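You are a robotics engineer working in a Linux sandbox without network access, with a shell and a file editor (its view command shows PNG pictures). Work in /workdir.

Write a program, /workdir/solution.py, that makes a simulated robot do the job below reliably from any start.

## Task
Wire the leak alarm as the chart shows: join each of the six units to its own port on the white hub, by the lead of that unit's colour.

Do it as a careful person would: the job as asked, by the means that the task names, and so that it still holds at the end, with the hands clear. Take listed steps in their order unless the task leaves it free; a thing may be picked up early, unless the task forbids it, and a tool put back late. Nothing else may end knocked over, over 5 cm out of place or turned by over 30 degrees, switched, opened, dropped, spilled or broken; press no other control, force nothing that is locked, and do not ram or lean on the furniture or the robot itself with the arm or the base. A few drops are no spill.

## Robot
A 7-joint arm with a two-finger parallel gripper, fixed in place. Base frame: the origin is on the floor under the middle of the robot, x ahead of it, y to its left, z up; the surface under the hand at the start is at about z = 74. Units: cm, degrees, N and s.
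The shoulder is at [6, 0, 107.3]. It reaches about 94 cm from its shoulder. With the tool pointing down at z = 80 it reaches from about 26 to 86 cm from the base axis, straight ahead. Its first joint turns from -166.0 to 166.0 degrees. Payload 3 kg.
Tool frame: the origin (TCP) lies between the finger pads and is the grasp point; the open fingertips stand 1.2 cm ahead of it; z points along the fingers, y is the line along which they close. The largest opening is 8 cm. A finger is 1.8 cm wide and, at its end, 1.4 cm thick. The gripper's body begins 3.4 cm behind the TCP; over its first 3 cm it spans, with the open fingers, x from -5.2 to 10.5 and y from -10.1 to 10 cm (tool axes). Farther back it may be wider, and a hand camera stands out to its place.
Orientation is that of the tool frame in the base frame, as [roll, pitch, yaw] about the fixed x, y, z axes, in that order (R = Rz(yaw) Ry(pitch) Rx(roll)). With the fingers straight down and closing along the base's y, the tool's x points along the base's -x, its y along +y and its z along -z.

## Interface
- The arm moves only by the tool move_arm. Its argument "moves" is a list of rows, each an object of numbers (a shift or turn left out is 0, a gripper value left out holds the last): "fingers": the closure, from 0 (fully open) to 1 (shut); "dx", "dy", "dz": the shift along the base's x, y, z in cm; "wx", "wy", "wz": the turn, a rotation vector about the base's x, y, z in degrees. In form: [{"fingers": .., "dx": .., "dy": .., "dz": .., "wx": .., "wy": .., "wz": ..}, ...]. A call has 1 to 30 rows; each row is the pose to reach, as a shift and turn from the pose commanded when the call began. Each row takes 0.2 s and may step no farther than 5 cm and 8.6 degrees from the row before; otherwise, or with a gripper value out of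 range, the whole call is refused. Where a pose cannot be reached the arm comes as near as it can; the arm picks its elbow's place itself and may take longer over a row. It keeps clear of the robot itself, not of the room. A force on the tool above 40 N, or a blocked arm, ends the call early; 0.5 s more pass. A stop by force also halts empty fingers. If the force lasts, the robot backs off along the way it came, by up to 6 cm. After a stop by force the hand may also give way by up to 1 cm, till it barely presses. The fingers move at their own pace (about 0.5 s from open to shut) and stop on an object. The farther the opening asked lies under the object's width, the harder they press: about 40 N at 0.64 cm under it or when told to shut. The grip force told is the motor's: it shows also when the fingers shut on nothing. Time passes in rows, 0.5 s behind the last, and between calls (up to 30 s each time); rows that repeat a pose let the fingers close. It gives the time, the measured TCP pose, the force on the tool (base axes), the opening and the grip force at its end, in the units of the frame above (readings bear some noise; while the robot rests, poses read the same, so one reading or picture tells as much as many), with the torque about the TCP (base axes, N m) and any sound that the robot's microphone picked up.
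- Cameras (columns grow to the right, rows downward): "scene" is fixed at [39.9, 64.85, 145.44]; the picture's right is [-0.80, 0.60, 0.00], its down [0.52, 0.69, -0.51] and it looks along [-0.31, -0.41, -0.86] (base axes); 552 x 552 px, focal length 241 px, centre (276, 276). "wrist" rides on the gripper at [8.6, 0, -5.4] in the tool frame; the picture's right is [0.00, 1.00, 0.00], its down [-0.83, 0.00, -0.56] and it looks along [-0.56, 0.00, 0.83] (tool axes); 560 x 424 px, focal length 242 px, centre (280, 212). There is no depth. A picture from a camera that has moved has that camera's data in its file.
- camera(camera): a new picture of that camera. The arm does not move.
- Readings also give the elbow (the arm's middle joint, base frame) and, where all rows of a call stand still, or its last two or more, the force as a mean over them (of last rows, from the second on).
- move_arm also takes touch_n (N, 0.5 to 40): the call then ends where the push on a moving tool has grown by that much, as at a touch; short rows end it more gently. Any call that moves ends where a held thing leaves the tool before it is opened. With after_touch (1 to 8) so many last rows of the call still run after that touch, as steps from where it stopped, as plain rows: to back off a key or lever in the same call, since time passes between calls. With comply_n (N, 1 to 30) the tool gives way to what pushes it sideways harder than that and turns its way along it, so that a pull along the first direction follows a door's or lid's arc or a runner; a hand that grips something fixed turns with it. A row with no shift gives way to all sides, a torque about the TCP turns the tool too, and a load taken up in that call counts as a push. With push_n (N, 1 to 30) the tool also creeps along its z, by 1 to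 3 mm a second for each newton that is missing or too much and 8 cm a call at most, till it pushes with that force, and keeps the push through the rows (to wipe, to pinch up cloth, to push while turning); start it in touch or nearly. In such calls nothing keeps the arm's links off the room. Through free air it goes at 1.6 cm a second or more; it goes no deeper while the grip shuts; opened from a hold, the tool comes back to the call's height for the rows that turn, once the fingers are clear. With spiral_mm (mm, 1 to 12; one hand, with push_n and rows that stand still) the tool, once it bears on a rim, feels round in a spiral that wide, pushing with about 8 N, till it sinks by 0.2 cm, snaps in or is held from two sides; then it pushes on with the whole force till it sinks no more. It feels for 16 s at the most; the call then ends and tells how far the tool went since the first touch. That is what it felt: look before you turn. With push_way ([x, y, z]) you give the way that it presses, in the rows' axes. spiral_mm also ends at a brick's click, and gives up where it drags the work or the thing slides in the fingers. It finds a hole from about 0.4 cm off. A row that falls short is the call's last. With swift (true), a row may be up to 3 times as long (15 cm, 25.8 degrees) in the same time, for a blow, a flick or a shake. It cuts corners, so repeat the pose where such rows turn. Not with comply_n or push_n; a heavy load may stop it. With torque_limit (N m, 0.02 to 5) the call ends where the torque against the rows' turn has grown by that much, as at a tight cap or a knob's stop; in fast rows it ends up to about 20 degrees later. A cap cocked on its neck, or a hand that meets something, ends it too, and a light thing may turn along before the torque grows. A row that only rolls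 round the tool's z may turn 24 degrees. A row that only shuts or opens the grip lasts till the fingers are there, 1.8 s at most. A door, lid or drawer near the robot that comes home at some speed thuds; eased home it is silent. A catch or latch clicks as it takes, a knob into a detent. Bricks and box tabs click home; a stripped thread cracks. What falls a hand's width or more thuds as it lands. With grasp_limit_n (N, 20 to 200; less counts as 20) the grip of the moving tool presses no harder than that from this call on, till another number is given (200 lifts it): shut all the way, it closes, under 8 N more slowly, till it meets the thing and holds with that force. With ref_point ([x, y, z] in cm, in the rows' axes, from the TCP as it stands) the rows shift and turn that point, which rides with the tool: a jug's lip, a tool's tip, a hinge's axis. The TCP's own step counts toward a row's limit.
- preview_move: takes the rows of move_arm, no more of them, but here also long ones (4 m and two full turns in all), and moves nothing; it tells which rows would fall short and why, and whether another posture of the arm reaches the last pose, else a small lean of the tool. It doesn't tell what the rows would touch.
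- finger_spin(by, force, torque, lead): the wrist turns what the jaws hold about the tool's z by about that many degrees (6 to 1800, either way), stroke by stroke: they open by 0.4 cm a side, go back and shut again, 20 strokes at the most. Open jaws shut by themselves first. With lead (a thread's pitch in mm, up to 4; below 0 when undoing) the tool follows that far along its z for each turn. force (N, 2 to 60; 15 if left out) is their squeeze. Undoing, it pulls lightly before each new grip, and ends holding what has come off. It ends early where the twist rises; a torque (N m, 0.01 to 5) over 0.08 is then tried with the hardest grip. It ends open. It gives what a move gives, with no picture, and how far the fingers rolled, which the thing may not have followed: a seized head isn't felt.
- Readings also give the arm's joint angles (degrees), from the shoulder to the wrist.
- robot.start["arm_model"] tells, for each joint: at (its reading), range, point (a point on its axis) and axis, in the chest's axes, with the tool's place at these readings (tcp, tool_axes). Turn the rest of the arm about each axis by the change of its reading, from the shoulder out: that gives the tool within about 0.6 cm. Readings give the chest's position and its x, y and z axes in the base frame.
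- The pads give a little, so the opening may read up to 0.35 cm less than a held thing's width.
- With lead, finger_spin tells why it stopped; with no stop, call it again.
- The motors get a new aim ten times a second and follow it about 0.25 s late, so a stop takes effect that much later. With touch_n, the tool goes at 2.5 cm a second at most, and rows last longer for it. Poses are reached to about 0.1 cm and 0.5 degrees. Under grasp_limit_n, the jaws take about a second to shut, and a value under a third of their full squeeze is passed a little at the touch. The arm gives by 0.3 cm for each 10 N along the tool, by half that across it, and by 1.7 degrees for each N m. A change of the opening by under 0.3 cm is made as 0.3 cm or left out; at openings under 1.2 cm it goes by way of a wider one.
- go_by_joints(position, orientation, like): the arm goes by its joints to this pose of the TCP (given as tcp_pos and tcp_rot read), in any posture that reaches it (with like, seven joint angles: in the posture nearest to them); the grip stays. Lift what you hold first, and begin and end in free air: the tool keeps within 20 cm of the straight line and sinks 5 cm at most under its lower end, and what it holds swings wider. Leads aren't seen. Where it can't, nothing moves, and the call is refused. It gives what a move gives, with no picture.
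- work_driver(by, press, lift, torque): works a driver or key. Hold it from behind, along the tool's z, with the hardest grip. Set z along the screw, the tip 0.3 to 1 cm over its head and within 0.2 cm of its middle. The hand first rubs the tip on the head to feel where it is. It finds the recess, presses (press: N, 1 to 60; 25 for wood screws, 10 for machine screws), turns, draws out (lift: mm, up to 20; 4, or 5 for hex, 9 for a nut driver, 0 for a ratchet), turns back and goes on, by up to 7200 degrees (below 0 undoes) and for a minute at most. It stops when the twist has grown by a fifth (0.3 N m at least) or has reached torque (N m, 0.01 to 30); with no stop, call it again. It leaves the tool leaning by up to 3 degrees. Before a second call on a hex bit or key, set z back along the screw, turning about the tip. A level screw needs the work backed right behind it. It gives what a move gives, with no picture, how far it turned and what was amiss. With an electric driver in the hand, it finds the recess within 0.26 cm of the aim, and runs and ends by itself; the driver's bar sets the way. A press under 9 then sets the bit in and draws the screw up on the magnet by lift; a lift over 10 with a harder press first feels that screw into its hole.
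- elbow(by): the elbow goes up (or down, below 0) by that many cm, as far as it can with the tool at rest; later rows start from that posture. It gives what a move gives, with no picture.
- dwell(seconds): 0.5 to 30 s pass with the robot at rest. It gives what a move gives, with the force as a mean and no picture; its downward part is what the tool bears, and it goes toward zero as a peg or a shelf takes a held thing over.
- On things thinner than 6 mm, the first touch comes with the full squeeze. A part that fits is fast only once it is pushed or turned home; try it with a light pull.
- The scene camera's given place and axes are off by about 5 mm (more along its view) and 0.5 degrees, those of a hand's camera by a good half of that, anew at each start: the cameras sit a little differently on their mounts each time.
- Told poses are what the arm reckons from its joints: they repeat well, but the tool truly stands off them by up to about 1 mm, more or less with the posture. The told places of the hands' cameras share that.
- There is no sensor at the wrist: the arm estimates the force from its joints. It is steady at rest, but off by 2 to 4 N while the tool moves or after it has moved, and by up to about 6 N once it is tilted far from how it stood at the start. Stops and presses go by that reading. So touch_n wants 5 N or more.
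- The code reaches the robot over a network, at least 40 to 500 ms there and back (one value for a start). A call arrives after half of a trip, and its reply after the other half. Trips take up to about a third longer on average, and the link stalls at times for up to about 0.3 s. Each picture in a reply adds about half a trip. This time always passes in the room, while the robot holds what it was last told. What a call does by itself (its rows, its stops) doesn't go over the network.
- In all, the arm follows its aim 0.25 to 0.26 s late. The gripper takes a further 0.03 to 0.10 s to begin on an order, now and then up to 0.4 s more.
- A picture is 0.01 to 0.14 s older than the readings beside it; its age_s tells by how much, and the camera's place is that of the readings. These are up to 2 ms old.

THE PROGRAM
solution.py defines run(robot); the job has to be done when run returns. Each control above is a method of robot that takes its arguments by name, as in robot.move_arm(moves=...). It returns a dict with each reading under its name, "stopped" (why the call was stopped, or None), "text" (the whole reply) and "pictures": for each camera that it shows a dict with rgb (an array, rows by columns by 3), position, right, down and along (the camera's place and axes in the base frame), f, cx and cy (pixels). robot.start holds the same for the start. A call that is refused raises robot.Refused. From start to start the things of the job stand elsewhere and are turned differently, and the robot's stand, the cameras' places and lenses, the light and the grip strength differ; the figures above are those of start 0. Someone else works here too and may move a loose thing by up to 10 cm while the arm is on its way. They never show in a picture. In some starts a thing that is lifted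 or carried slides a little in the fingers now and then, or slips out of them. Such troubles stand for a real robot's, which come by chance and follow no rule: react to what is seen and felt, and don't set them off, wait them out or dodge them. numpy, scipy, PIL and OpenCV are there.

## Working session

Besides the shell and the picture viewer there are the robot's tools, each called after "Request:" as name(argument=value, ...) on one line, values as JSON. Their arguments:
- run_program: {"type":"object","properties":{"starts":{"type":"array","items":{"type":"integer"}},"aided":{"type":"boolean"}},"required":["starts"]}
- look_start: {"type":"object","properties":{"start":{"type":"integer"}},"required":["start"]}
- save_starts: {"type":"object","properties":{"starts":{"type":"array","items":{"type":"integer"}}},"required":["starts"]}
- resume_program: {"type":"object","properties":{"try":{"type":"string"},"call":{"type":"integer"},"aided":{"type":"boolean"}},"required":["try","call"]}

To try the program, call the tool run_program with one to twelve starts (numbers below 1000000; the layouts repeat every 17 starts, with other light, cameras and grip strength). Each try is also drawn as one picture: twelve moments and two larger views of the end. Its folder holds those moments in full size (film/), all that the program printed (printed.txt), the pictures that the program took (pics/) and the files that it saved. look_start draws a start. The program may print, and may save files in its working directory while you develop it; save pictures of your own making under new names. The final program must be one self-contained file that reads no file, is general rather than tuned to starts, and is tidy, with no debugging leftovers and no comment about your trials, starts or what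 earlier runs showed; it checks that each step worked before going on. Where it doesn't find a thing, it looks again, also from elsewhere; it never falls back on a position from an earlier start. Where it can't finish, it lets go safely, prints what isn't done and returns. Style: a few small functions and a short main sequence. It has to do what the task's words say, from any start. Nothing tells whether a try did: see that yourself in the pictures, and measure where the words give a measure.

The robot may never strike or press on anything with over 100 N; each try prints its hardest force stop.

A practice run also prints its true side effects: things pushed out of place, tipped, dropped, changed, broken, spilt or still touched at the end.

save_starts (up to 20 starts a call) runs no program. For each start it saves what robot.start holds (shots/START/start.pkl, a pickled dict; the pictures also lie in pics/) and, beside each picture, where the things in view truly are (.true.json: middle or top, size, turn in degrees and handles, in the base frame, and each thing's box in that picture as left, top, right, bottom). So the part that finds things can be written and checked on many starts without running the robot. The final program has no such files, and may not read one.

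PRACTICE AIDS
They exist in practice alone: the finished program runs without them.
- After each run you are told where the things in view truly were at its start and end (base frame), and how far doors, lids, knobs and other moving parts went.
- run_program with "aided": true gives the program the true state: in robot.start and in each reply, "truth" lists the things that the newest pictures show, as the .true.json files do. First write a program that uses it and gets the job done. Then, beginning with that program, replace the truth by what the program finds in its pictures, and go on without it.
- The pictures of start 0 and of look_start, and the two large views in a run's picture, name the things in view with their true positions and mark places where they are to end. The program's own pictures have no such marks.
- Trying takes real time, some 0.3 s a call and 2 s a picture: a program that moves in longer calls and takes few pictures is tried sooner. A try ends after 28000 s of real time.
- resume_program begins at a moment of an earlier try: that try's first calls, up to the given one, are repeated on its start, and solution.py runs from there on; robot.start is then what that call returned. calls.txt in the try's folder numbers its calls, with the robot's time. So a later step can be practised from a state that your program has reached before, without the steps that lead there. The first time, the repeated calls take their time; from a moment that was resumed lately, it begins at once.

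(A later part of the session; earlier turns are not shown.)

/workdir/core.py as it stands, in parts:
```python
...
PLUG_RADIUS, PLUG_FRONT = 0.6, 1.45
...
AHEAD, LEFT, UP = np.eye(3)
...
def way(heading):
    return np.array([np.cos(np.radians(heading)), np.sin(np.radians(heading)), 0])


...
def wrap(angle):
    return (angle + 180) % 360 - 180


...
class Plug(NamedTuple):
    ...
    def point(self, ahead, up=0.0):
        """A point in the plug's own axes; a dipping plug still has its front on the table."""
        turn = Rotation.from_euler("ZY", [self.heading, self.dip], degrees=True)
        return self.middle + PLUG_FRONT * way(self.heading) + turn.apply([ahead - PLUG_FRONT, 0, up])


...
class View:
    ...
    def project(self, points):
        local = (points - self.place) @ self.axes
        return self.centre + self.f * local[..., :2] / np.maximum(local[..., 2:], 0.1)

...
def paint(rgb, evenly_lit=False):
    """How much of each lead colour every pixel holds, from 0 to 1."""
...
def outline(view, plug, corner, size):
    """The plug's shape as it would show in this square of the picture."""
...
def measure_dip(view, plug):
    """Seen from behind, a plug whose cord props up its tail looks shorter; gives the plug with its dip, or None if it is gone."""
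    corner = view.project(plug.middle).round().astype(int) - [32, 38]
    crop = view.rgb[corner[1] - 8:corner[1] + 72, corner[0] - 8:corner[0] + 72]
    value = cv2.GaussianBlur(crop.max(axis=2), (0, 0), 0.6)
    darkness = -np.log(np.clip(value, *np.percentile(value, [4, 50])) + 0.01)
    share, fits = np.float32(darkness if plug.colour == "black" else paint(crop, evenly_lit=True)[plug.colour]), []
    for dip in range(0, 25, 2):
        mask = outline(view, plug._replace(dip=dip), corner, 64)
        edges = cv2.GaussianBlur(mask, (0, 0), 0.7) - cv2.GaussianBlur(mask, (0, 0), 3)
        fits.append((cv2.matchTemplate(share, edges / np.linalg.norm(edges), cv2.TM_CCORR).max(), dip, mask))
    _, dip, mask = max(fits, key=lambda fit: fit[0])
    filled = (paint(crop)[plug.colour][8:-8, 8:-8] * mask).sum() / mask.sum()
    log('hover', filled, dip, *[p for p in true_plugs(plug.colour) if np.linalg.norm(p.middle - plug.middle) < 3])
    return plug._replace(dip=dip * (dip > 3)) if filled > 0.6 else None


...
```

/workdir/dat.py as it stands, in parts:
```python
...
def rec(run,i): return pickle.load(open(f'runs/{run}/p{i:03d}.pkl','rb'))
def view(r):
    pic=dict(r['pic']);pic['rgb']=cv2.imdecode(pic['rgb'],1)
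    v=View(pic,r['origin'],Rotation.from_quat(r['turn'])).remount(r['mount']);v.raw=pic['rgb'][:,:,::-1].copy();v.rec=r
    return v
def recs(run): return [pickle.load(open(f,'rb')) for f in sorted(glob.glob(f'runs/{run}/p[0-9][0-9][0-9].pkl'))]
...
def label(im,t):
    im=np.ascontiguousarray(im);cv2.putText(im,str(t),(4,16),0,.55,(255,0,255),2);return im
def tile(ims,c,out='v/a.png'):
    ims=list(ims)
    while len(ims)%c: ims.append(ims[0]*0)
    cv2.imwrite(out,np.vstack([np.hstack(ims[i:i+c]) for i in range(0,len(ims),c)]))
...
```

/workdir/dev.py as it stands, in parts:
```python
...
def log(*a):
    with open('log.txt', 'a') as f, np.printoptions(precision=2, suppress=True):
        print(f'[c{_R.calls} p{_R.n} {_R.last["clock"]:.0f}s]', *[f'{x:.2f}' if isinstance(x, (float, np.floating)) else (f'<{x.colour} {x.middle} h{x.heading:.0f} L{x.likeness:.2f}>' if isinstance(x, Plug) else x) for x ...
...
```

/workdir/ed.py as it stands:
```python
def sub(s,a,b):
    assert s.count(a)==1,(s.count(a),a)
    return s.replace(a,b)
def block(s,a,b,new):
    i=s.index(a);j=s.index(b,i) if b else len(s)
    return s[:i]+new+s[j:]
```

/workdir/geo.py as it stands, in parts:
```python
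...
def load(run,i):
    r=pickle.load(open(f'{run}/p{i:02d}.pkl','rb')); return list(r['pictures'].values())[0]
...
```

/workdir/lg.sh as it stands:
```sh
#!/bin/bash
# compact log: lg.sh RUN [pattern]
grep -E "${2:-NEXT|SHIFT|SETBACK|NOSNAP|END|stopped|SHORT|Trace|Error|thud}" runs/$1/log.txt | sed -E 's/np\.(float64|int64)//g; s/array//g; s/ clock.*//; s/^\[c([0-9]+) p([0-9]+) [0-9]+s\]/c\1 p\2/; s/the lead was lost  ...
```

View /workdir/v/b.png

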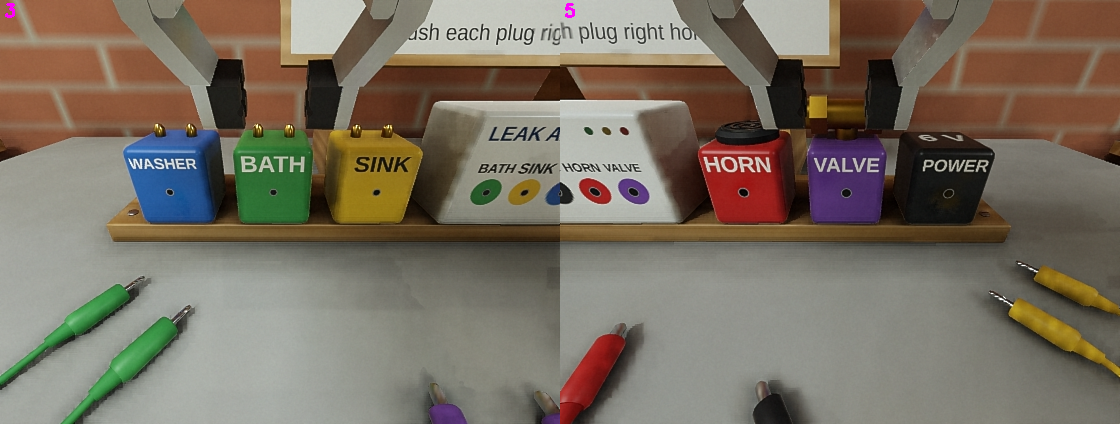

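View /workdir/v/a.png

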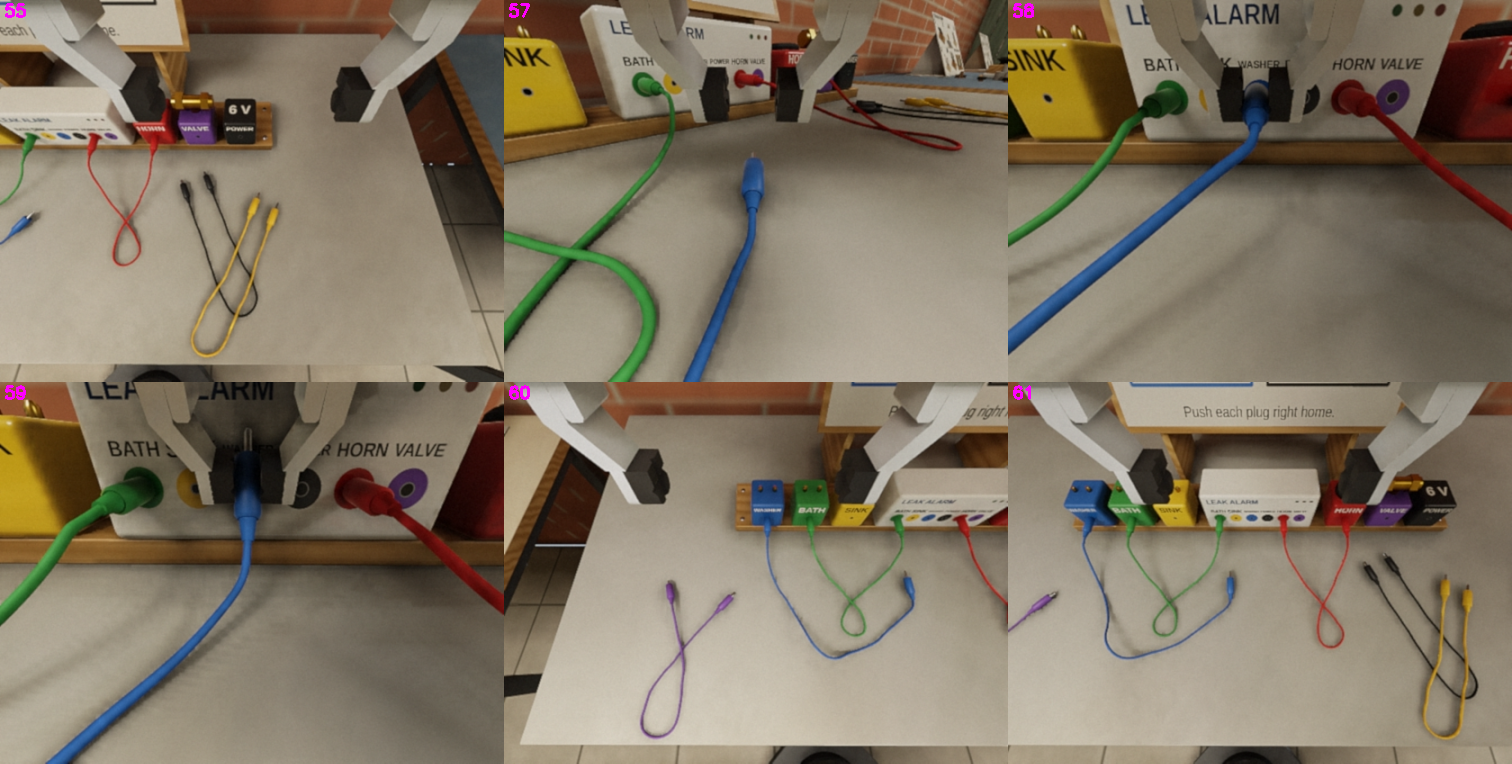

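```bash
cd /workdir && grep -E "^\[c(23[4-9]|24[0-9]|26[4-9]|27[0-9]|29[4-9]|30[0-9]) " runs/021_start11/log.txt | sed -E 's/np\.(float64|int64)//g; s/array//g; s/ +/ /g' | cut -c1-200 | grep -v untwist; cat ins.py
```

```text
[c234 p56 662s] NEXT blue port <blue [-14.95 6.9 0.6 ] h-40 L1.12> [-12. 1.4] [-16.15 5.1 ]
[c236 p57 668s] top <blue [-14.96 6.79 0.6 ] h-42 L1.19> 0.00 True
[c238 p58 672s] hover 0.96 0 <blue [-14.63 6.42 0.87] h137 L11.00>
[c241 p58 678s] take -0.01 1.10 24.10
[c244 p59 684s] pre port 1.00 [-2.22 1.4 5.78] <blue [0.51 0.07 0.19] h179 L11.00>
[c245 p59 687s] touch [-1.35 0.02 -0.03]
[c246 p59 689s] push 18 [-3.45 1.41 5.5 ] [-17.26 -2.81 0.6 ] 1.10 False
[c247 p59 706s] . push_home the tool went since the first touch: [0.03, 0.09, 0.56]
[c247 p59 706s] push 30 5 [-3.35 1.44 6.05] [-6.08 0.71 -0.8 ] 1.10 False
[c248 p59 708s] push 30 3 [-1.98 1.31 5.82] [-10.54 -1.19 -2.1 ] 1.14 False
[c249 p60 708s] NOSNAP <blue [-1.29 1.27 5.27] h168 L56.00>
[c264 p63 742s] NEXT blue port <blue [-11.2 5.25 0.6 ] h0 L1.12> [-12. 1.4] [-16.15 5.1 ]
[c266 p64 748s] top <blue [-11.24 5.16 0.6 ] h1 L1.17> 0.00 True
[c268 p65 751s] hover 0.94 0 <blue [-10.83 5.05 0.77] h175 L5.00>
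[c271 p65 757s] take -0.00 1.12 23.40
[c274 p66 762s] pre port 1.00 [-2.28 1.4 5.8 ] <blue [ 0.43 -0.05 0.1 ] h173 L4.00>
[c275 p66 765s] touch [-1.33 0.04 -0.03]
[c276 p66 767s] push 18 [-3.55 1.4 5.61] [-16.48 -1.75 2. ] 1.10 False
[c277 p66 773s] . push_home the tool went since the first touch: [0.43, 0.33, -0.52]
[c277 p66 773s] push 30 5 [-3.03 1.34 5.08] [-0.22 -2.62 1.9 ] 1.10 False
[c278 p66 775s] push 30 3 [-2.77 1.32 5.04] [-27.37 -2.3 3.9 ] 1.10 False
[c279 p67 775s] NOSNAP <blue [-1.86 1.25 4.27] h163 L12.00>
[c294 p70 810s] NEXT blue port <blue [-12.4 5.4 0.6] h0 L1.13> [-12. 1.4] [-16.15 5.1 ]
[c296 p71 816s] top <blue [-12.48 5.28 0.6 ] h-1 L1.20> 0.00 True
[c298 p72 819s] hover 0.96 0 <blue [-12.1 5.18 0.67] h172 L5.00>
[c301 p72 826s] take 0.06 1.10 23.90
[c304 p73 831s] pre port 1.00 [-2.22 1.4 5.86] <blue [0.46 0.01 0.15] h172 L4.00>
[c305 p73 834s] touch [-1.36 -0.02 -0.03]
[c306 p73 836s] push 18 [-3.52 1.39 5.65] [-17.82 -2.81 1.6 ] 1.10 False
[c307 p73 844s] . push_home the tool went since the first touch: [0.45, 0.39, -0.45]
[c307 p73 844s] push 30 5 [-2.89 1.38 5.19] [-2.62 -3.18 1.7 ] 1.10 False
[c308 p73 846s] push 30 3 [-2.85 1.38 5.18] [-28.36 -1.17 3.4 ] 1.10 False
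[c309 p74 846s] NOSNAP <blue [-1.86 1.25 4.27] h163 L11.00>
import sys,re,numpy as np
# one line per insertion: true offset of plug front in hand, touch, pushes
for run in sys.argv[1:]:
    cur=None;out=[]
    for l in open(f'runs/{run}/log.txt'):
        l=re.sub(r'\s+',' ',l);w=l.split(' ')
        if len(w)<5: continue
        if w[3]=='NEXT': col=w[4]
        nums=lambda s:[float(x) for x in re.findall(r'-?\d+\.?\d*(?:e-?\d+)?',s)]
        if w[3]=='pre':
            n=nums(l.split('] pre')[1]);cur=dict(c=w[0][1:],col=col,name=w[4],share=n[0],seat=np.array(n[1:4]),true=n[4:],push=[],touch=None);out.append(cur)
        if w[3]=='touch' and cur: cur['touch']=nums(l.split('] touch')[1])
        if w[3]=='push' and cur:
            n=nums(l.split('] push')[1]);cur['push'].append((np.array(n[-7:-4])-cur['seat'],'True' in l,n[-1]))
    print('==',run)
    for o in out:
        ok=o['push'] and o['push'][-1][1]
        if ok and len(o['push'])==1 and '-a' not in __import__('os').environ.get('O',''): continue
        f=lambda a:' '.join('%.2f'%x for x in a)
        print(o['c'],o['col'],o['name'],'sh%.2f'%o['share'],'true',f(o['true'][:3]),*map(int,o['true'][3:5]),'touch',f((o['touch'] or [])[:1]),'| x',f([p[0][0] for p in o['push']]),'yz',f(o['push'][-1][0][1:]) if o['push'] else '','OK' if ok else 'FAIL')
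    print('n',len(out),'first push',sum(len(o['push'])==1 for o in out),'min share %.2f'%min(o['share'] for o in out),'mean true',np.round(np.mean([o['true'][:3] for o in out if len(o['true'])>2] or [0],axis=0),2))
```

```bash
cd /workdir && python ins.py 021_start0 021_start35 021_start9 021_start10 | cut -c1-150; O=-a python ins.py 018_start4 018_start5 018_start6 018_start12 018_start13 021_start0 021_start35 021_start9 021_start10 | awk '/touch/{for(i=1;i<=NF;i++) if($i=="touch") t=$(i+1); pin=($2=="red"||$2=="purple"||$2=="black")?"barrel":"jack"; n=0; for(i=1;i<=NF;i++){if($i=="x")a=i; if($i=="yz")b=i}; printf "%s %.1f n%d %s\n",pin,t,b-a-1,$NF}' | sort | uniq -c; for r in 0 35 9 10; do echo == $r; ./lg.sh 021_start$r 'SHIFT|SHED|SETBACK|NOSNAP|END|stopped|SHORT|thud|REPRESS|REFUSED' 130; done
```

```text
== 021_start0
c161 red port sh1.00 true 0.11 0.02 0.04 0 0 touch -0.67 | x -0.46 -0.02 yz 0.11 -0.09 OK
c213 yellow port sh1.00 true -0.14 0.02 0.01 0 0 touch -0.66 | x -0.10 0.15 yz 0.12 -0.07 OK
c241 black unit sh1.00 true  touch -0.41 | x 0.09 0.35 yz 0.08 0.01 OK
c315 purple unit sh1.00 true -0.04 -0.02 0.03 0 0 touch -0.59 | x -0.40 0.11 yz 0.03 -0.04 OK
c340 purple port sh1.00 true 0.10 0.02 -0.02 0 0 touch -1.03 | x -0.56 -0.06 yz 0.12 -0.07 OK
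c419 blue unit sh1.00 true -0.14 -0.03 -0.11 1 3 touch -0.53 | x -0.44 -0.25 -0.24 0.19 yz 0.16 0.14 OK
n 12 first push 6 min share 1.00 mean true [-0.01  0.   -0.01]
== 021_start35
c240 black unit sh1.00 true  touch -0.49 | x -0.28 0.24 yz -0.05 -0.08 OK
c360 blue port sh1.00 true 0.20 -0.06 -0.06 180 0 touch -0.56 | x -0.35 0.27 yz 0.02 -0.21 OK
c643 green port sh1.00 true -0.23 -0.06 -0.08 0 -1 touch -0.55 | x -0.13 0.34 yz 0.03 -0.10 OK
n 12 first push 9 min share 1.00 mean true [-0.17 -0.04 -0.07]
== 021_start9
c136 blue unit sh1.00 true -0.23 0.01 0.04 0 4 touch -0.42 | x -0.27 0.46 yz 0.02 -0.09 OK
c263 red port sh1.00 true -0.05 0.00 0.01 0 0 touch -0.48 | x -0.19 0.10 yz 0.01 -0.10 OK
c291 purple unit sh1.00 true -0.03 0.04 0.03 0 -2 touch -0.50 | x -0.15 0.12 yz 0.03 -0.17 OK
c316 purple port sh1.00 true -0.10 -0.01 0.19 171 9 touch -0.94 | x -0.93 -0.68 -0.25 0.05 0.20 yz 0.02 -1.41 FAIL
c348 purple port sh1.00 true -0.04 0.06 -0.09 -179 0 touch -0.60 | x -0.19 0.05 yz 0.02 -0.06 OK
c376 black unit sh1.00 true -0.19 -0.03 0.02 0 0 touch -0.46 | x -0.28 0.35 yz 0.02 -0.04 OK
c452 green port sh1.00 true 0.35 0.05 0.23 -169 8 touch -1.29 | x -1.29 -1.15 -0.62 yz -0.26 -0.30 FAIL
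c482 green port sh1.00 true 0.33 -0.05 0.12 -179 4 touch -1.37 | x -1.37 0.16 yz -0.02 -0.15 OK
n 14 first push 6 min share 1.00 mean true [-0.01  0.    0.04]
== 021_start10
c64 red port sh1.00 true 0.12 0.01 -0.00 0 0 touch -0.60 | x -0.38 0.09 yz 0.08 -0.09 OK
c116 yellow unit sh1.00 true 0.03 0.12 0.10 0 0 touch -1.13 | x -0.73 -0.74 -0.74 -0.73 -0.74 yz 0.00 -0.12 FAIL
c151 yellow unit sh1.00 true -0.14 -0.01 0.07 0 0 touch -0.30 | x -0.27 -0.20 -0.19 -0.02 0.10 yz 0.15 -0.09 FAIL
c186 black unit sh1.00 true -0.11 0.01 -0.02 0 0 touch -0.44 | x -0.22 0.25 yz 0.05 -0.07 OK
c286 yellow port sh1.00 true -0.01 0.13 0.10 -3 -3 touch -0.50 | x -0.35 0.15 yz 0.09 -0.10 OK
c314 purple unit sh1.00 true 0.22 0.02 0.10 0 1 touch -0.59 | x -0.42 0.12 yz 0.12 -0.12 OK
c390 green port sh1.00 true -0.05 0.12 0.03 0 0 touch -0.45 | x -0.28 0.33 yz 0.07 -0.09 OK
c418 blue unit sh1.00 true -0.05 0.09 -0.07 1 2 touch -0.63 | x -0.38 -0.14 0.37 yz 0.13 -0.04 OK
c444 blue port sh1.00 true 0.10 0.09 0.04 0 4 touch -0.65 | x -0.43 0.12 yz 0.09 -0.02 OK
n 14 first push 5 min share 1.00 mean true [0.04 0.05 0.02]
      2 barrel -0.2 n1 OK
      5 barrel -0.3 n1 OK
      6 barrel -0.4 n1 OK
      3 barrel -0.4 n2 OK
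      8 barrel -0.5 n1 OK
     10 barrel -0.5 n2 OK
      4 barrel -0.6 n1 OK
     10 barrel -0.6 n2 OK
      2 barrel -0.7 n1 OK
      3 barrel -0.7 n2 OK
      1 barrel -0.9 n5 FAIL
      1 barrel -1.0 n2 OK
      2 jack -0.2 n1 OK
      6 jack -0.3 n1 OK
      1 jack -0.3 n5 FAIL
     12 jack -0.4 n1 OK
      2 jack -0.4 n2 OK
      7 jack -0.5 n1 OK
      4 jack -0.5 n2 OK
      1 jack -0.5 n4 OK
      5 jack -0.6 n1 OK
      5 jack -0.6 n2 OK
      1 jack -0.6 n3 OK
      3 jack -0.7 n2 OK
      1 jack -0.7 n3 OK
      1 jack -0.8 n2 OK
      1 jack -0.9 n2 OK
      1 jack -1.0 n2 OK
      1 jack -1.1 n1 OK
      1 jack -1.1 n5 FAIL
      1 jack -1.3 n3 FAIL
      1 jack -1.3 n4 FAIL
      1 jack -1.4 n2 OK
== 0
c103 p28 SHIFT red [-6.5 -0.2] [-13.4 13.7 1.2] -60 0 14 [-16.1 -42.1 0. ] [-21.4 -53.7 0. ]
c118 p28 . travel heard: thud
c260 p63 SHIFT black [-18.8 -8.5] [-18.7 -8.7 1.2] 60 0 0 [-21.4 -5.4 0. ] [-21.4 -5.4 0. ]
c457 p107 REPRESS
c473 p111 END 12 16
== 35
c181 p47 SHIFT green [-9.6 29.2] [-12.7 30.1 1.2] -90 0 4 [-13. 47.1 0. ] [-15.1 36.6 0. ]
c206 p52 SHIFT blue [-4.1 3.5] [-10.3 3.4 1.2] 0 0 5 [-17.2 36.6 0. ] [-16.1 29.2 0. ]
c259 p63 SHIFT black [-15.0 -25.4] [-14.7 -25.8 1.2] 105 180 0 [-16.1 -22.2 0. ] [-16.1 -22.2 0. ]
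c281 p68 SHIFT black [-16.4 -22.1] [-15.4 -22.7 1.2] 150 0 0 [-16.1 -22.2 0. ] [-16.1 -22.2 0. ]
c379 p91 SHIFT yellow [-17.2 52.6] [-23.8 54.3 1.2] -15 0 5 [-16.1 -9.6 0. ] [-16.1 0.9 0. ]
c431 p102 SHIFT yellow [-15.4 4.7] [-15.3 4.5 1.2] -135 180 0 [-16.1 4.0 0. ] [-16.1 4.0 0. ]
c454 p107 SHIFT yellow [-15.7 3.7] [-20.4 12.5 1.2] -15 0 16 [-16.1 4.0 0. ] [-16.1 4.0 0. ]
c459 p107 SETBACK stopped in row 8: the force on the tool changed by as much as was asked[-16.5 4.2 9.6]
c476 p112 SHIFT yellow [-15.1 3.5] [-14.9 3.6 1.2] -165 180 0 [-16.1 4.0 0. ] [-16.1 4.0 0. ]
c499 p117 SHIFT yellow [-16.1 3.9] [-15.6 3.8 1.2] 0 180 1 [-16.1 4.0 0. ] [-16.1 4.0 0. ]
c546 p128 SHIFT green [-16.3 46.6] [-13.0 45.7 1.2] 165 0 1 [-16.1 -9.6 0. ] [-16.1 0.9 0. ]
c550 p128 SETBACK the fingers did not close on the lead [-12.9 45.7 1.2]
c565 p133 SHIFT green [-16.3 46.5] [-11.3 45.3 1.2] -180 0 1 [-16.1 -9.6 0. ] [-16.1 1.9 0. ]
c570 p133 SETBACK the fingers did not close on the lead [-11.3 45.3 1.2]
c585 p138 SHIFT green [-16.2 46.4] [-13.8 42.5 1.2] 150 0 1 [-16.1 -9.6 0. ] [-16.1 0.9 0. ]
c664 p156 END 12 25
== 9
c321 p76 . push_home the tool went since the first touch: [0.2, 0.1, -0.5] stopped in row 6: the force on the tool passed its limi
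c323 p77 NOSNAP <[-2.0 -6.9 3.7] h157 L27.0>
c457 p108 NOSNAP <[-2.1 6.9 4.8] h-151 L31.0>
c503 p120 END 12 17
== 10
c123 p32 NOSNAP <[-2.1 15.0 4.7] h2 L0.0>
c158 p39 NOSNAP <[-1.4 15.1 4.7] h1 L-1.0>
c465 p110 END 12 15
```

```bash
cd /workdir && f(){ grep -E "^\[c($2) " runs/$1/log.txt | sed -E 's/np\.(float64|int64)//g; s/array//g; s/ +/ /g; s/ p[0-9]+ / /' | cut -c1-170 | grep -v untwist; }; f 021_start10 '10[0-9]|11[0-9]|12[0-3]|14[0-9]|15[0-8]'; echo; f 021_start9 '30[5-9]|31[0-9]|32[0-3]|44[0-9]|45[0-7]|47[0-9]|48[0-6]'; grep -h " gap " runs/021_start{0,35,9,10}/log.txt | awk '{print $5,$6,$7}' | sort | awk '{k=$1" "$2; a[k]=a[k]" "$3} END{for(k in a)print k,a[k]}' | sort
```

```text
[c103 254s] NEXT yellow unit <yellow [-16. -32.7 0.6] h30 L1.19> [-12. 14.94] [-16.15 4.05]
[c105 259s] top <yellow [-16.03 -32.75 0.6 ] h31 L1.23> 0.00 True
[c107 262s] hover 0.98 0 <yellow [-15.95 -32.65 0.59] h31 L0.00>
[c110 268s] take -0.00 1.10 35.20
[c116 303s] pre unit 1.00 [-2.27 14.94 5.82] <yellow [0.03 0.12 0.1 ] h0 L0.00>
[c117 306s] touch [-1.13 0.08 -0.12]
[c118 307s] push 18 [-3. 14.99 5.71] [-3.75 5.02 1. ] 1.08 False
[c119 308s] push 30 [-3.01 14.97 5.71] [-3.68 6.36 1.2 ] 1.10 False
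[c120 309s] push 30 3 [-3.01 14.96 5.71] [-1.64 8.13 0.4 ] 1.10 False
[c121 322s] push 30 5 [-3. 14.95 5.71] [-3.62 9.12 1. ] 1.10 False
[c122 322s] push 30 3 [-3.01 14.94 5.7 ] [-2.42 10.32 2. ] 1.10 False
[c123 322s] NOSNAP <yellow [-2.11 15.05 4.79] h2 L0.00>
[c140 365s] top <yellow [-16.63 2.5 0.6 ] h-94 L1.17> 0.00 True
[c142 370s] hover 0.87 0 <yellow [-16.52 2.72 0.59] h-94 L0.00>
[c145 376s] take -0.00 1.10 34.80
[c151 409s] pre unit 1.00 [-2.26 14.94 5.81] <yellow [-0.14 -0.01 0.07] h0 L0.00>
[c152 413s] touch [-0.3 0.2 -0.05]
[c153 414s] push 18 [-2.53 15.13 5.78] [-10.54 4.44 -1.9 ] 1.08 False
[c154 415s] push 30 [-2.46 15.13 5.81] [-14.15 5.36 -1.7 ] 1.08 False
[c155 416s] push 30 3 [-2.45 15.12 5.82] [-15.28 5.36 -1.8 ] 1.08 False
[c156 433s] . push_home the tool went since the first touch: [0.15, 0.15, -0.1]
[c156 433s] push 30 5 [-2.28 15.09 5.72] [-9.06 3.95 0.1 ] 1.10 False
[c157 434s] push 30 3 [-2.16 15.09 5.72] [-8.84 4.44 0.2 ] 1.10 False
[c158 434s] NOSNAP <yellow [-1.47 15.12 4.79] h1 L-1.00>

[c306 936s] NEXT purple port <purple [-16.15 2.85 0.6 ] h80 L1.11> [-12. -7.] [-16.15 0.9 ]
[c308 942s] top <purple [-16.12 2.92 0.6 ] h77 L1.19> 0.00 True
[c310 947s] hover 0.90 0 <purple [-16.13 2.87 0.78] h-110 L9.00>
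[c313 954s] take 0.01 1.09 36.00
[c316 961s] pre port 1.00 [-2.26 -7. 5.81] <purple [-0.1 -0.01 0.19] h171 L9.00>
[c317 964s] touch [-0.94 0.06 -0.05]
[c318 966s] push 18 [-3.19 -6.93 5.72] [-18.24 0.42 -0.2 ] 1.09 False
[c319 969s] push 30 [-2.94 -6.94 5.29] [-26.3 -0.29 -6.4 ] 1.09 False
[c320 971s] push 30 3 [-2.51 -6.94 5.01] [-26.09 -0.79 -6. ] 1.09 False
[c321 977s] . push_home the tool went since the first touch: [0.24, 0.18, -0.5] stopped in row 6: the force on the tool passed its limit at 40 N (the readings are from af
[c321 977s] push 30 5 [-2.21 -6.99 4.54] [ 0.5 -1.06 -1. ] 1.09 False
[c322 979s] push 30 3 [-2.06 -6.98 4.4 ] [-30.4 -2.84 3. ] 1.09 False
[c323 979s] NOSNAP <purple [-2.01 -6.96 3.78] h157 L27.00>
[c442 1321s] NEXT green port <green [-16.3 2.4 0.6] h-60 L1.16> [-12. 7.] [-16.15 0.9 ]
[c444 1325s] top <green [-16.31 2.22 0.6 ] h-62 L1.18> 0.00 True
[c446 1330s] hover 0.97 0 <green [-16.13 1.91 0.78] h128 L8.00>
[c449 1337s] take 0.01 1.09 36.40
[c452 1344s] pre port 1.00 [-2.28 7. 5.8 ] <green [0.35 0.05 0.23] h-169 L8.00>
[c453 1347s] touch [-1.29 0.03 -0.05]
[c454 1349s] push 18 [-3.57 7.02 5.7 ] [-17.68 -2.69 1.1 ] 1.09 False
[c455 1366s] . push_home the tool went since the first touch: [0.26, -0.1, 0.48]
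[c455 1366s] push 30 5 [-3.43 6.77 6.15] [-7.43 1.06 1. ] 1.09 False
[c456 1369s] push 30 3 [-2.9 6.74 5.5 ] [-23.83 1.19 -5.9 ] 1.09 False
[c457 1369s] NOSNAP <green [-2.15 6.91 4.88] h-151 L31.00>
[c472 1407s] NEXT green port <green [-11.2 0.3 0.6] h-30 L1.17> [-12. 7.] [-16.15 0.9 ]
[c474 1411s] top <green [-11.5 0.42 0.6 ] h-31 L1.22> 0.00 True
[c476 1416s] hover 0.97 0 <green [-11.2 0.2 0.68] h150 L4.00>
[c479 1423s] take -0.02 1.09 36.40
[c482 1429s] pre port 1.00 [-2.26 7. 5.8 ] <green [ 0.33 -0.05 0.12] h-179 L4.00>
[c483 1432s] touch [-1.37 0.05 -0.02]
[c484 1434s] push 18 [-3.63 7.06 5.78] [-17.18 -2.48 1.7 ] 1.09 False
[c485 1440s] . push_home the tool went since the first touch: [1.13, 1.01, -0.12] heard: snap
[c485 1440s] push 30 5 [-2.1 6.98 5.65] [-2.26 -1.98 -2.4 ] 1.09 True
black port  -0.05 -0.10 -0.40 -0.50
black unit  -0.00 -0.00 -0.00 -0.05
blue port  -0.00 -0.05 0.05 0.10
blue unit  -0.00 -0.00 -0.00 0.05
green port  -0.05 -0.05 0.05 0.05
green unit  -0.00 -0.00 -0.05 0.05
purple port  0.05 0.05 0.10 0.10
purple unit  -0.00 -0.00 -0.00 0.05
red port  -0.10 0.10 0.15 0.45
red unit  -0.00 -0.05 0.05 0.05
yellow port  0.05 0.05 0.05 0.10
yellow unit  0.05 0.15 0.20 0.20
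```

```bash
cd /workdir && python - <<'EOF'
from dat import *
for i in (31,32,38,39):
    r=rec('021_start10',i); print(i,r['tag'],r['call'],r['state']['joint angles'],r['shoulder']); 
    if i in(32,39): print(r['state']['text'][:700])
R=recs('021_start10')
for r in R:
    if r['tag'].startswith('insert'): print(r['call'],r['state']['joint angles'])
import pickle
print(pickle.load(open('shots/10/start.pkl','rb'))['arm_model']['range'])
EOF
grep untwist runs/021_start10/log.txt | cut -c1-140 | head -8; sed -n 116,124p runs/021_start10/calls.txt | cut -c1-200
```

```text
31 insert/work 123 [-110.1, -35.0, 164.5, 126.3, -30.4, -6.1, 44.1] [-62.12   0.84  33.29]
32 survey/__init__ 133 [-57.8, -13.3, 131.5, 109.6, 16.4, 73.1, 22.4] [-62.12   0.84  33.29]
clock: 348.5
tcp_pos: [16.65, 54.63, 103.95]
tcp_rot: [-180.0, -12.1, -135.2]
ft_force: [-0.8, 0.1, -0.4]
mean force: [-1.23, -0.07, 0.41]
ft_torque: [-0.07, -0.14, 0.2]
gripper_width: 8.01
finger_force: 0.0
joint angles: [-57.8, -13.3, 131.5, 109.6, 16.4, 73.1, 22.4]
elbow: [4.51, 13.99, 136.8]
joints allow a turn about the tool's z of: [100.0, -230.0]
chest position: [-0.01, 0.01, 107.32]
chest axes: [[1.0, 0.0001, 0.0], [-0.0001, 1.0, 0.0001], [0.0, -0.0001, 1.0]]
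38 insert/work 158 [164.0, -98.0, -99.9, 120.5, -124.0, 73.6, 64.6] [-62.12   0.84  33.29]
39 survey/__init__ 168 [138.2, 20.6, -67.7, 109.2, 25.0, 75.5, 16.1] [-62.12   0.84  33.29]
clock: 460.9
tcp_pos: [16.69, 54.66, 104.02]
tcp_rot: [179.8, -11.8, -135.1]
ft_force: [-1.3, 0.0, 0.1]
mean force: [-1.55, 0.15, 0.44]
ft_torque: [0.19, -0.34, 0.07]
gripper_width: 8.01
finger_force: 0.0
joint angles: [138.2, 20.6, -67.7, 109.2, 25.0, 75.5, 16.1]
elbow: [0.6, 15.1, 135.8]
joints allow a turn about the tool's z of: [50.0, -230.0]
chest position: [-0.01, 0.01, 107.32]
chest axes: [[1.0, 0.0, 0.0], [0.0, 1.0, 0.0], [0.0, 0.0, 1.0]]
40 [24.3, 34.1, 12.2, 122.9, 58.8, -2.1, -71.2]
64 [33.3, 32.7, 13.2, 129.9, 41.3, -9.3, -44.6]
116 [-106.2, -33.3, 163.7, 130.8, -14.5, -7.3, 31.7]
123 [-110.1, -35.0, 164.5, 126.3, -30.4, -6.1, 44.1]
151 [163.5, -86.9, -104.2, 124.7, -120.0, 66.5, 71.4]
158 [164.0, -98.0, -99.9, 120.5, -124.0, 73.6, 64.6]
186 [15.7, 38.6, 4.3, 112.1, 50.1, 10.4, -74.4]
211 [39.1, 32.0, 8.1, 132.4, 26.4, -10.1, -26.7]
262 [38.9, 33.8, 13.1, 120.9, -84.3, 8.8, 85.9]
286 [-3.1, 44.1, 44.4, 123.1, -100.6, 21.3, 77.1]
314 [163.7, -44.1, -148.9, 117.9, -60.9, 5.3, 18.1]
339 [30.5, 32.9, 14.0, 127.6, 50.2, -7.1, -55.3]
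366 [-94.1, -35.9, 160.4, 126.3, -4.7, -3.2, 32.0]
390 [60.4, 32.2, -12.5, 133.1, -21.4, -10.4, 28.3]
418 [75.0, 37.2, -7.0, 114.9, -51.1, 8.0, 75.0]
444 [45.6, 31.3, 0.7, 134.7, 4.5, -11.2, -2.9]
[[-164.0, 164.0], [-99.0, 99.0], [-164.0, 164.0], [6.0, 174.0], [-164.0, 164.0], [-33.0, 179.0], [-209.0, 119.0]]
[c2 p0 3s] untwist [ 40.  -3.   4. 133.   1.  56.  -0.] [ 40.  -3.   4. 133.   1.  56.  -0.]
[c25 p10 38s] untwist [-16. -12.  58. 128.   9.  70.  -9.] [ 40.  -6.   4. 128.  -0.  70.  -1.]
[c52 p16 119s] untwist [ 38.  -6.   6. 128.   0.  70.  -2.] [ 38.  -6.   6. 128.   0.  70.  -2.]
[c77 p22 174s] untwist [ 57.  -6. -13. 128.  -2.  70.   0.] [ 48.  -6.  -4. 128.  -1.  70.  -0.]
[c101 p27 251s] untwist [ -3.  -8.  46. 128.   6.  70.  -6.] [ 41.  -6.   3. 128.   0.  70.  -1.]
[c136 p34 356s] untwist [-71.  13. 118. 128. -11.  71.   8.] [ 42.  -6.   2. 128.   0.  70.  -1.]
[c171 p41 468s] untwist [121. -22. -72. 127. -20.  73.  16.] [ 44.  -6.  -0. 128.  -0.  70.  -1.]
[c199 p47 548s] untwist [ 34.  -6.  10. 128.   1.  70.  -2.] [ 43.  -6.   1. 128.  -0.  70.  -1.]
116 303.2 s camera
117 305.9 s move_arm
118 306.9 s move_arm
119 307.9 s move_arm
120 308.8 s move_arm
121 321.5 s move_arm
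122 322.4 s move_arm
123 322.6 s camera
124 324.6 s move_arm
```

```bash
cd /workdir
cat > e.py <<'EOF'
from ed import *
c=open('core.py').read()
c=sub(c,'''        """A point in the plug's own axes; a dipping plug still has its front on the table."""
        turn = Rotation.from_euler("ZY", [self.heading, self.dip], degrees=True)
        return self.middle + PLUG_FRONT * way(self.heading) + turn.apply([ahead - PLUG_FRONT, 0, up])
''','''        """A point in the plug's own axes; a plug that dips or rears still has one end on the table."""
        turn = Rotation.from_euler("ZY", [self.heading, self.dip], degrees=True)
        return self.middle + abs(turn.apply(PLUG_FRONT * AHEAD)) * UP + turn.apply([ahead, 0, up])
''')
c=sub(c,"for dip in range(0, 25, 2):","for dip in range(-20, 25, 2):")
c=sub(c,"dip * (dip > 3)","dip * (abs(dip) > 3)")
open('core.py','w').write(c)
EOF
python e.py; cat > t8.py <<'EOF'
from dat import *
import re,core
from multiprocessing import Pool
def cases(run):
    out=[];top=None
    for l in open(f'runs/{run}/log.txt'):
        m=re.search(r'\] top <(\w+) \[([^\]]*)\] h(-?\d+)',l)
        if m: top=Plug(m[1],np.array(m[2].split(),float),float(m[3]))
        m=re.search(r' p(\d+) \d+s\] hover \S+ \S+ <(\w+) \[([^\]]*)\] h(-?\d+) L(-?[\d.]+)',l)
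        if m:
            flip=abs(wrap(float(m[4])-top.heading))>90
            out.append((run,int(m[1])-1,top,float(m[5])*(-1 if flip else 1),float(m[3].split()[2])))
    return out
def f(c):
    got=[];core.log=lambda *a:got.extend(a);core.true_plugs=lambda c:[]
    measure_dip(view(rec(c[0],c[1])),c[2]);return got[2],got[1]
if __name__=='__main__':
    C=sum([cases(r[5:]) for r in sorted(glob.glob('runs/018_*')+glob.glob('runs/02[1-9]_*')) if glob.glob(r+'/log.txt')],[])
    D=Pool(4).map(f,C)
    e=np.array([d[0]-c[3] for c,d in zip(C,D)])
    print(len(C),'mean',e.mean().round(2),'sd',e.std().round(2),np.unique(e,return_counts=True))
    for c,d in zip(C,D):
        if abs(c[3])>3 and c[0]!='021_start11' or abs(d[0]-c[3])>3: print(c[0],c[1],c[2].colour,'true',c[3],'z',c[4],'got',d[0],round(float(d[1]),2))
EOF
nproc; time python t8.py
```

```text
2
176 mean 4.13 sd 7.28 (array([-18., -12.,  -7.,  -5.,  -3.,  -2.,   0.,   1.,   2.,   3.,   4.,   5.,   6.,   8.,  11.,  12.,  13.,  14.,  15.,  16.,  17.,  18.,  19.,  20.,  21.,  22.,  25.,  26.,  29.]), array([ 1,  1,  1,  2,  1,  3, 60,  1, 48,  3, 10,  6,  7,  2,  4,  2,  1,  1,  1,  1,  2,  4,  3,  2,  2,  2,  2,  1,  2]))
018_start0 37 yellow true -9.0 z 0.79 got 8 0.98
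018_start0 125 blue true -5.0 z 0.69 got 6 0.92
018_start0 131 blue true -1.0 z 0.59 got 4 0.93
018_start0 142 green true -6.0 z 0.69 got 6 0.92
018_start0 147 green true -10.0 z 0.79 got 10 0.9
018_start12 17 yellow true 0.0 z 0.57 got -18 0.9
018_start12 45 green true -7.0 z 0.77 got 6 0.94
018_start12 68 red true -9.0 z 0.77 got 6 0.96
018_start12 80 purple true -13.0 z 0.87 got 12 0.94
018_start12 92 yellow true -11.0 z 0.77 got 8 0.97
018_start13 89 yellow true -8.0 z 0.78 got 8 0.88
018_start13 107 green true -5.0 z 0.68 got 6 0.93
018_start13 113 green true -8.0 z 0.78 got 10 0.91
018_start4 63 green true -13.0 z 0.88 got 16 0.87
018_start4 75 yellow true -8.0 z 0.78 got 6 0.98
018_start4 87 blue true 0.0 z 0.58 got 4 0.93
018_start4 93 blue true -9.0 z 0.78 got 10 0.89
018_start5 70 yellow true -6.0 z 0.68 got 6 0.9
018_start5 88 blue true -9.0 z 0.78 got 10 0.92
018_start5 99 blue true -10.0 z 0.78 got 10 0.85
018_start6 36 red true -12.0 z 0.91 got 10 0.92
018_start6 48 purple true -2.0 z 0.71 got 4 0.94
018_start6 60 yellow true -9.0 z 0.81 got 8 0.98
018_start6 82 yellow true -12.0 z 0.81 got 10 0.95
018_start6 95 yellow true -3.0 z 0.71 got 2 0.96
018_start6 101 green true -9.0 z 0.81 got 12 0.9
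021_start0 44 yellow true -10.0 z 0.79 got 8 0.98
021_start0 97 blue true -12.0 z 0.79 got 14 0.86
021_start10 24 blue true 0.0 z 0.59 got 4 0.91
021_start10 49 black true 0.0 z 0.59 got 4 0.71
021_start10 55 green true 0.0 z 0.59 got 4 0.95
021_start10 60 yellow true -7.0 z 0.79 got 4 0.95
021_start10 66 yellow true -3.0 z 0.69 got 2 0.96
021_start10 78 purple true 0.0 z 0.59 got 4 0.92
021_start10 84 green true -11.0 z 0.79 got 14 0.92
021_start10 96 blue true -8.0 z 0.79 got 10 0.92
021_start10 102 blue true 0.0 z 0.59 got 4 0.8
021_start11 45 green true -8.0 z 0.77 got 10 0.83
021_start11 51 blue true -13.0 z 0.77 got 16 0.87
021_start11 57 blue true -11.0 z 0.87 got -6 0.96
021_start11 64 blue true -5.0 z 0.77 got 0 0.94
021_start11 85 blue true -7.0 z 0.77 got -2 0.94
021_start11 92 blue true -8.0 z 0.77 got -20 0.91
021_start11 99 blue true -6.0 z 0.77 got -2 0.94
021_start11 113 blue true -6.0 z 0.77 got -2 0.94
021_start11 120 blue true -8.0 z 0.77 got -2 0.95
021_start11 127 blue true -11.0 z 0.87 got -18 0.93
021_start11 134 blue true -9.0 z 0.77 got -14 0.93
021_start11 155 blue true -16.0 z 0.97 got -8 0.97
021_start11 162 blue true -16.0 z 0.97 got -10 0.96
021_start11 169 blue true -16.0 z 0.97 got -12 0.95
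021_start11 176 blue true -16.0 z 0.97 got -10 0.96
021_start11 183 blue true -16.0 z 0.97 got -10 0.96
021_start11 197 blue true -16.0 z 0.97 got -8 0.97
021_start11 204 blue true -16.0 z 0.97 got -10 0.97
021_start25 244 purple true 0.0 z 0.56 got 6 0.87
021_start35 121 yellow true -7.0 z 0.63 got 4 0.97
021_start9 68 purple true -2.0 z 0.68 got 2 0.97
021_start9 74 purple true -9.0 z 0.78 got -14 0.87
021_start9 87 black true -11.0 z 0.88 got 10 0.94
021_start9 105 green true -8.0 z 0.78 got -6 0.94
021_start9 112 green true -4.0 z 0.68 got -4 0.96
real	0m6.111s
user	0m9.398s
sys	0m0.647s
```

```bash
cd /workdir && cat > t9.py <<'EOF'
from t8 import *
def fits(c):
    v=view(rec(c[0],c[1]));plug=c[2]
    corner = v.project(plug.middle).round().astype(int) - [32, 38]
    crop = v.rgb[corner[1] - 8:corner[1] + 72, corner[0] - 8:corner[0] + 72]
    value = cv2.GaussianBlur(crop.max(axis=2), (0, 0), 0.6)
    darkness = -np.log(np.clip(value, *np.percentile(value, [4, 50])) + 0.01)
    share=np.float32(darkness if plug.colour == "black" else paint(crop, evenly_lit=True)[plug.colour]);S=[]
    for dip in range(-20,25,2):
        mask = outline(v, plug._replace(dip=dip), corner, 64)
        edges = cv2.GaussianBlur(mask, (0, 0), 0.7) - cv2.GaussianBlur(mask, (0, 0), 3)
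        S.append(cv2.matchTemplate(share, edges / np.linalg.norm(edges), cv2.TM_CCORR))
    return np.array(S),crop,share,corner,v
if __name__=='__main__':
    C=sum([cases(r[5:]) for r in sorted(glob.glob('runs/018_*')+glob.glob('runs/02[1-9]_*')) if glob.glob(r+'/log.txt')],[])
    T=[]
    for c in C:
        if c[3]==0:
            S=fits(c)[0][10];T.append(np.array(np.unravel_index(S.argmax(),S.shape))-8)
    T=np.array(T);print(np.unique(T[:,0],return_counts=True),np.unique(T[:,1],return_counts=True))
    sel=[('018_start12',17),('021_start11',57),('021_start11',64),('021_start11',92),('021_start11',155),('021_start9',74),('021_start9',105),('021_start10',49),('021_start10',102),('021_start11',51)]
    ims=[]
    for c in C:
        if c[:2] in sel:
            S,crop,share,corner,v=fits(c);im=cv2.resize(u8(crop),None,fx=4,fy=4,interpolation=cv2.INTER_CUBIC)
            d=abs(c[3]) if c[:2]==('021_start11',51) else -abs(c[3])
            m=outline(v,c[2]._replace(dip=d),corner-8,80);m=cv2.resize(m,None,fx=4,fy=4)
            im[cv2.Canny((m>.5).astype(np.uint8)*255,50,100)>0]=(255,255,255)
            ims.append(label(im[::-1,::-1],f'{c[0][4:]} {c[1]} {d}'))
    tile(ims,5)
EOF
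python t9.py
```

```text
(array([-2, -1,  0,  1,  2,  3]), array([ 1, 21, 53, 31,  8,  1])) (array([-4, -3, -2, -1,  0,  1,  2]), array([ 1,  2,  1, 30, 60, 16,  5]))
```

View /workdir/v/a.png

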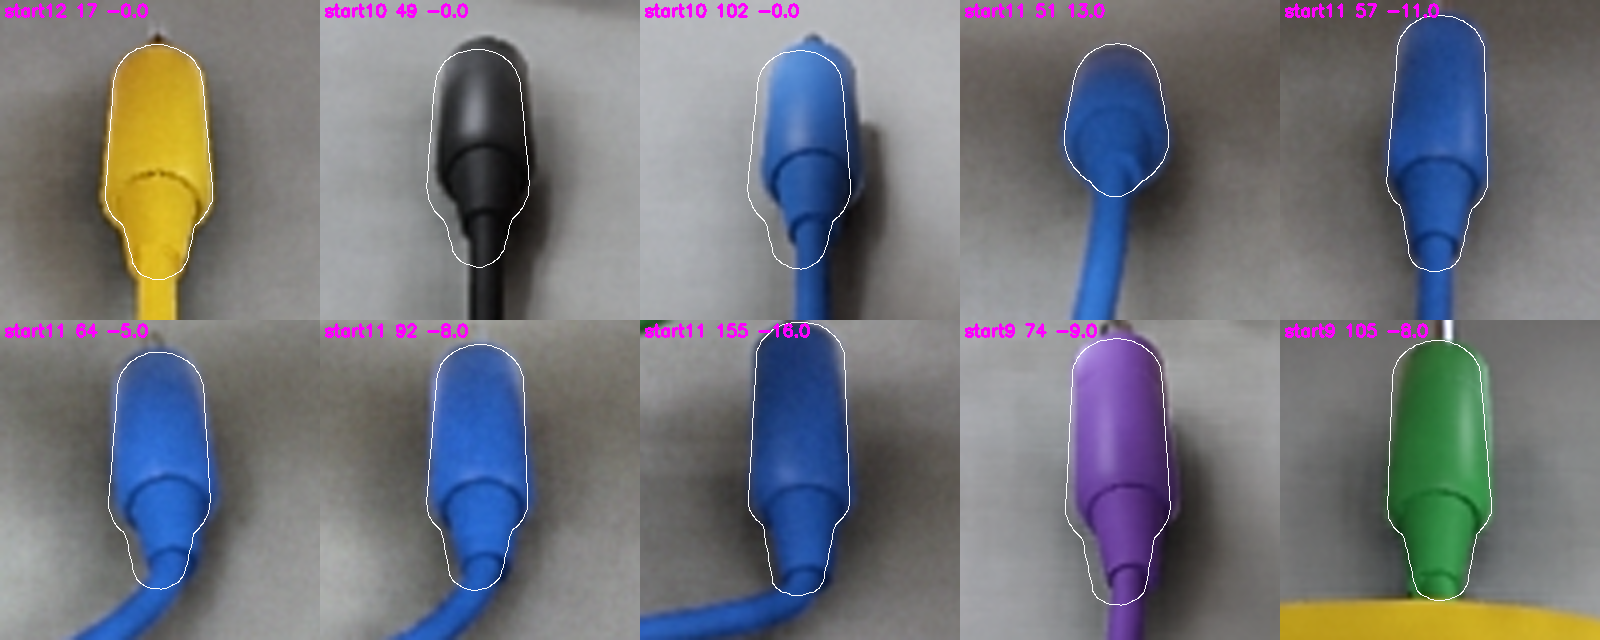

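```bash
cd /workdir && cat > t9.py <<'EOF'
from t8 import *
DIPS=np.arange(-20,25,1)
def sgn(c): return -abs(c[3]) if (c[0]=='021_start11' and c[1]>=57) or (c[0]=='021_start9' and c[1] in(74,105,112)) else abs(c[3])
def fits(a):
    c,prof=a
    core.PLUG_PROFILE=np.array(prof).T
    v=view(rec(c[0],c[1]));plug=c[2]
    corner = v.project(plug.middle).round().astype(int) - [40, 46]
    crop = v.rgb[corner[1] - 5:corner[1] + 85, corner[0] - 5:corner[0] + 85]
    value = cv2.GaussianBlur(crop.max(axis=2), (0, 0), 0.6)
    darkness = -np.log(np.clip(value, *np.percentile(value, [3, 50])) + 0.01)
    share=np.float32(darkness if plug.colour == "black" else paint(crop, evenly_lit=True)[plug.colour]);S=[]
    for dip in DIPS:
        mask = outline(v, plug._replace(dip=dip), corner, 80)
        edges = cv2.GaussianBlur(mask, (0, 0), 0.7) - cv2.GaussianBlur(mask, (0, 0), 3)
        S.append(cv2.matchTemplate(share, edges / np.linalg.norm(edges), cv2.TM_CCORR))
    return np.array(S)
if __name__=='__main__':
    C=sum([cases(r[5:]) for r in sorted(glob.glob('runs/018_*')+glob.glob('runs/02[1-9]_*')) if glob.glob(r+'/log.txt')],[])
    T=np.array([sgn(c) for c in C])
    for prof in ([(-2.5, 0.19), (-2.45, 0.28), (-1.5, 0.44), (-1.3, 0.6), (1.35, 0.6), (1.45, 0.55)],[(-2.4, 0.19), (-2.35, 0.26), (-1.4, 0.42), (-1.3, 0.6), (1.35, 0.6), (1.45, 0.55)],[(-2.3, 0.19), (-2.25, 0.26), (-1.3, 0.42), (-1.25, 0.59), (1.35, 0.59), (1.45, 0.55)]):
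        S=np.array(Pool(2).map(fits,[(c,prof) for c in C]));S/=S.max(axis=(1,2,3),keepdims=True)
        for lam in (0,.002,.005,.01,.02):
            P=S-lam*(np.arange(-5,6)**2)[:,None]
            d=DIPS[P.max(axis=(2,3)).argmax(1)];e=d-T
            print(lam,'flat %.1f %.1f max %d'%(e[T==0].mean(),e[T==0].std(),abs(e[T==0]).max()),'down %.1f %.1f max %d'%(e[T>0].mean(),e[T>0].std(),abs(e[T>0]).max()),'up %.1f %.1f max %d'%(e[T<0].mean(),e[T<0].std(),abs(e[T<0]).max()),[(c[0][2:],c[1],int(t),int(x)) for c,t,x in zip(C,T,d) if abs(x-t)>4][:4])
EOF
time python t9.py
```

```text
0 flat 0.4 1.7 max 5 down 0.1 1.9 max 4 up 2.2 2.6 max 6 [('1_start11', 148, -17, -12), ('1_start11', 155, -16, -11), ('1_start11', 162, -16, -11), ('1_start11', 169, -16, -11)]
0.002 flat 0.4 1.5 max 4 down -0.1 1.6 max 4 up 1.9 2.5 max 6 [('1_start11', 148, -17, -12), ('1_start11', 155, -16, -11), ('1_start11', 162, -16, -11), ('1_start11', 169, -16, -11)]
0.005 flat 0.3 1.4 max 4 down -0.2 1.5 max 4 up 1.6 2.1 max 5 [('1_start11', 148, -17, -12)]
0.01 flat 0.2 1.4 max 4 down -0.3 1.4 max 3 up 1.4 1.8 max 4 []
0.02 flat 0.2 1.4 max 4 down -0.6 1.4 max 3 up 1.3 1.6 max 4 []
0 flat -1.3 1.9 max 8 down -0.7 2.4 max 5 up 1.4 2.8 max 6 [('8_start12', 17, 0, -7), ('1_start10', 49, 0, -8), ('1_start10', 96, 8, 13), ('1_start11', 169, -16, -11)]
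0.002 flat -1.0 1.4 max 4 down -1.1 2.0 max 4 up 1.3 2.4 max 5 [('1_start11', 176, -16, -11), ('1_start11', 190, -16, -11), ('1_start11', 204, -16, -11)]
0.005 flat -0.9 1.3 max 4 down -1.1 2.0 max 4 up 1.3 2.1 max 5 [('1_start11', 190, -16, -11)]
0.01 flat -0.6 1.2 max 3 down -1.3 1.6 max 4 up 1.2 1.9 max 4 []
0.02 flat -0.5 1.1 max 3 down -1.4 1.5 max 4 up 1.0 1.7 max 4 []
0 flat -2.9 1.9 max 7 down -2.2 2.3 max 6 up 0.2 3.1 max 5 [('8_start0', 43, 0, -6), ('8_start12', 17, 0, -7), ('8_start12', 27, 0, -5), ('8_start12', 51, 0, -6)]
0.002 flat -2.3 1.5 max 6 down -2.2 2.1 max 5 up 1.0 2.5 max 5 [('8_start0', 43, 0, -5), ('8_start12', 17, 0, -6), ('8_start12', 51, 0, -5), ('8_start12', 68, 9, 4)]
0.005 flat -1.7 1.3 max 5 down -2.3 1.9 max 5 up 1.0 2.3 max 5 [('8_start0', 43, 0, -5), ('8_start12', 17, 0, -5), ('8_start12', 68, 9, 4), ('8_start6', 36, 12, 7)]
0.01 flat -1.3 1.2 max 4 down -2.4 1.8 max 6 up 1.0 2.0 max 4 [('8_start12', 68, 9, 4), ('8_start6', 36, 12, 7), ('1_start10', 66, 3, -3), ('1_start35', 121, 7, 2)]
0.02 flat -1.0 1.0 max 3 down -2.4 1.9 max 6 up 1.0 1.7 max 4 [('8_start12', 68, 9, 4), ('8_start6', 36, 12, 7), ('1_start10', 66, 3, -3), ('1_start35', 121, 7, 2)]
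real	0m19.536s
user	0m37.341s
sys	0m0.743s
```

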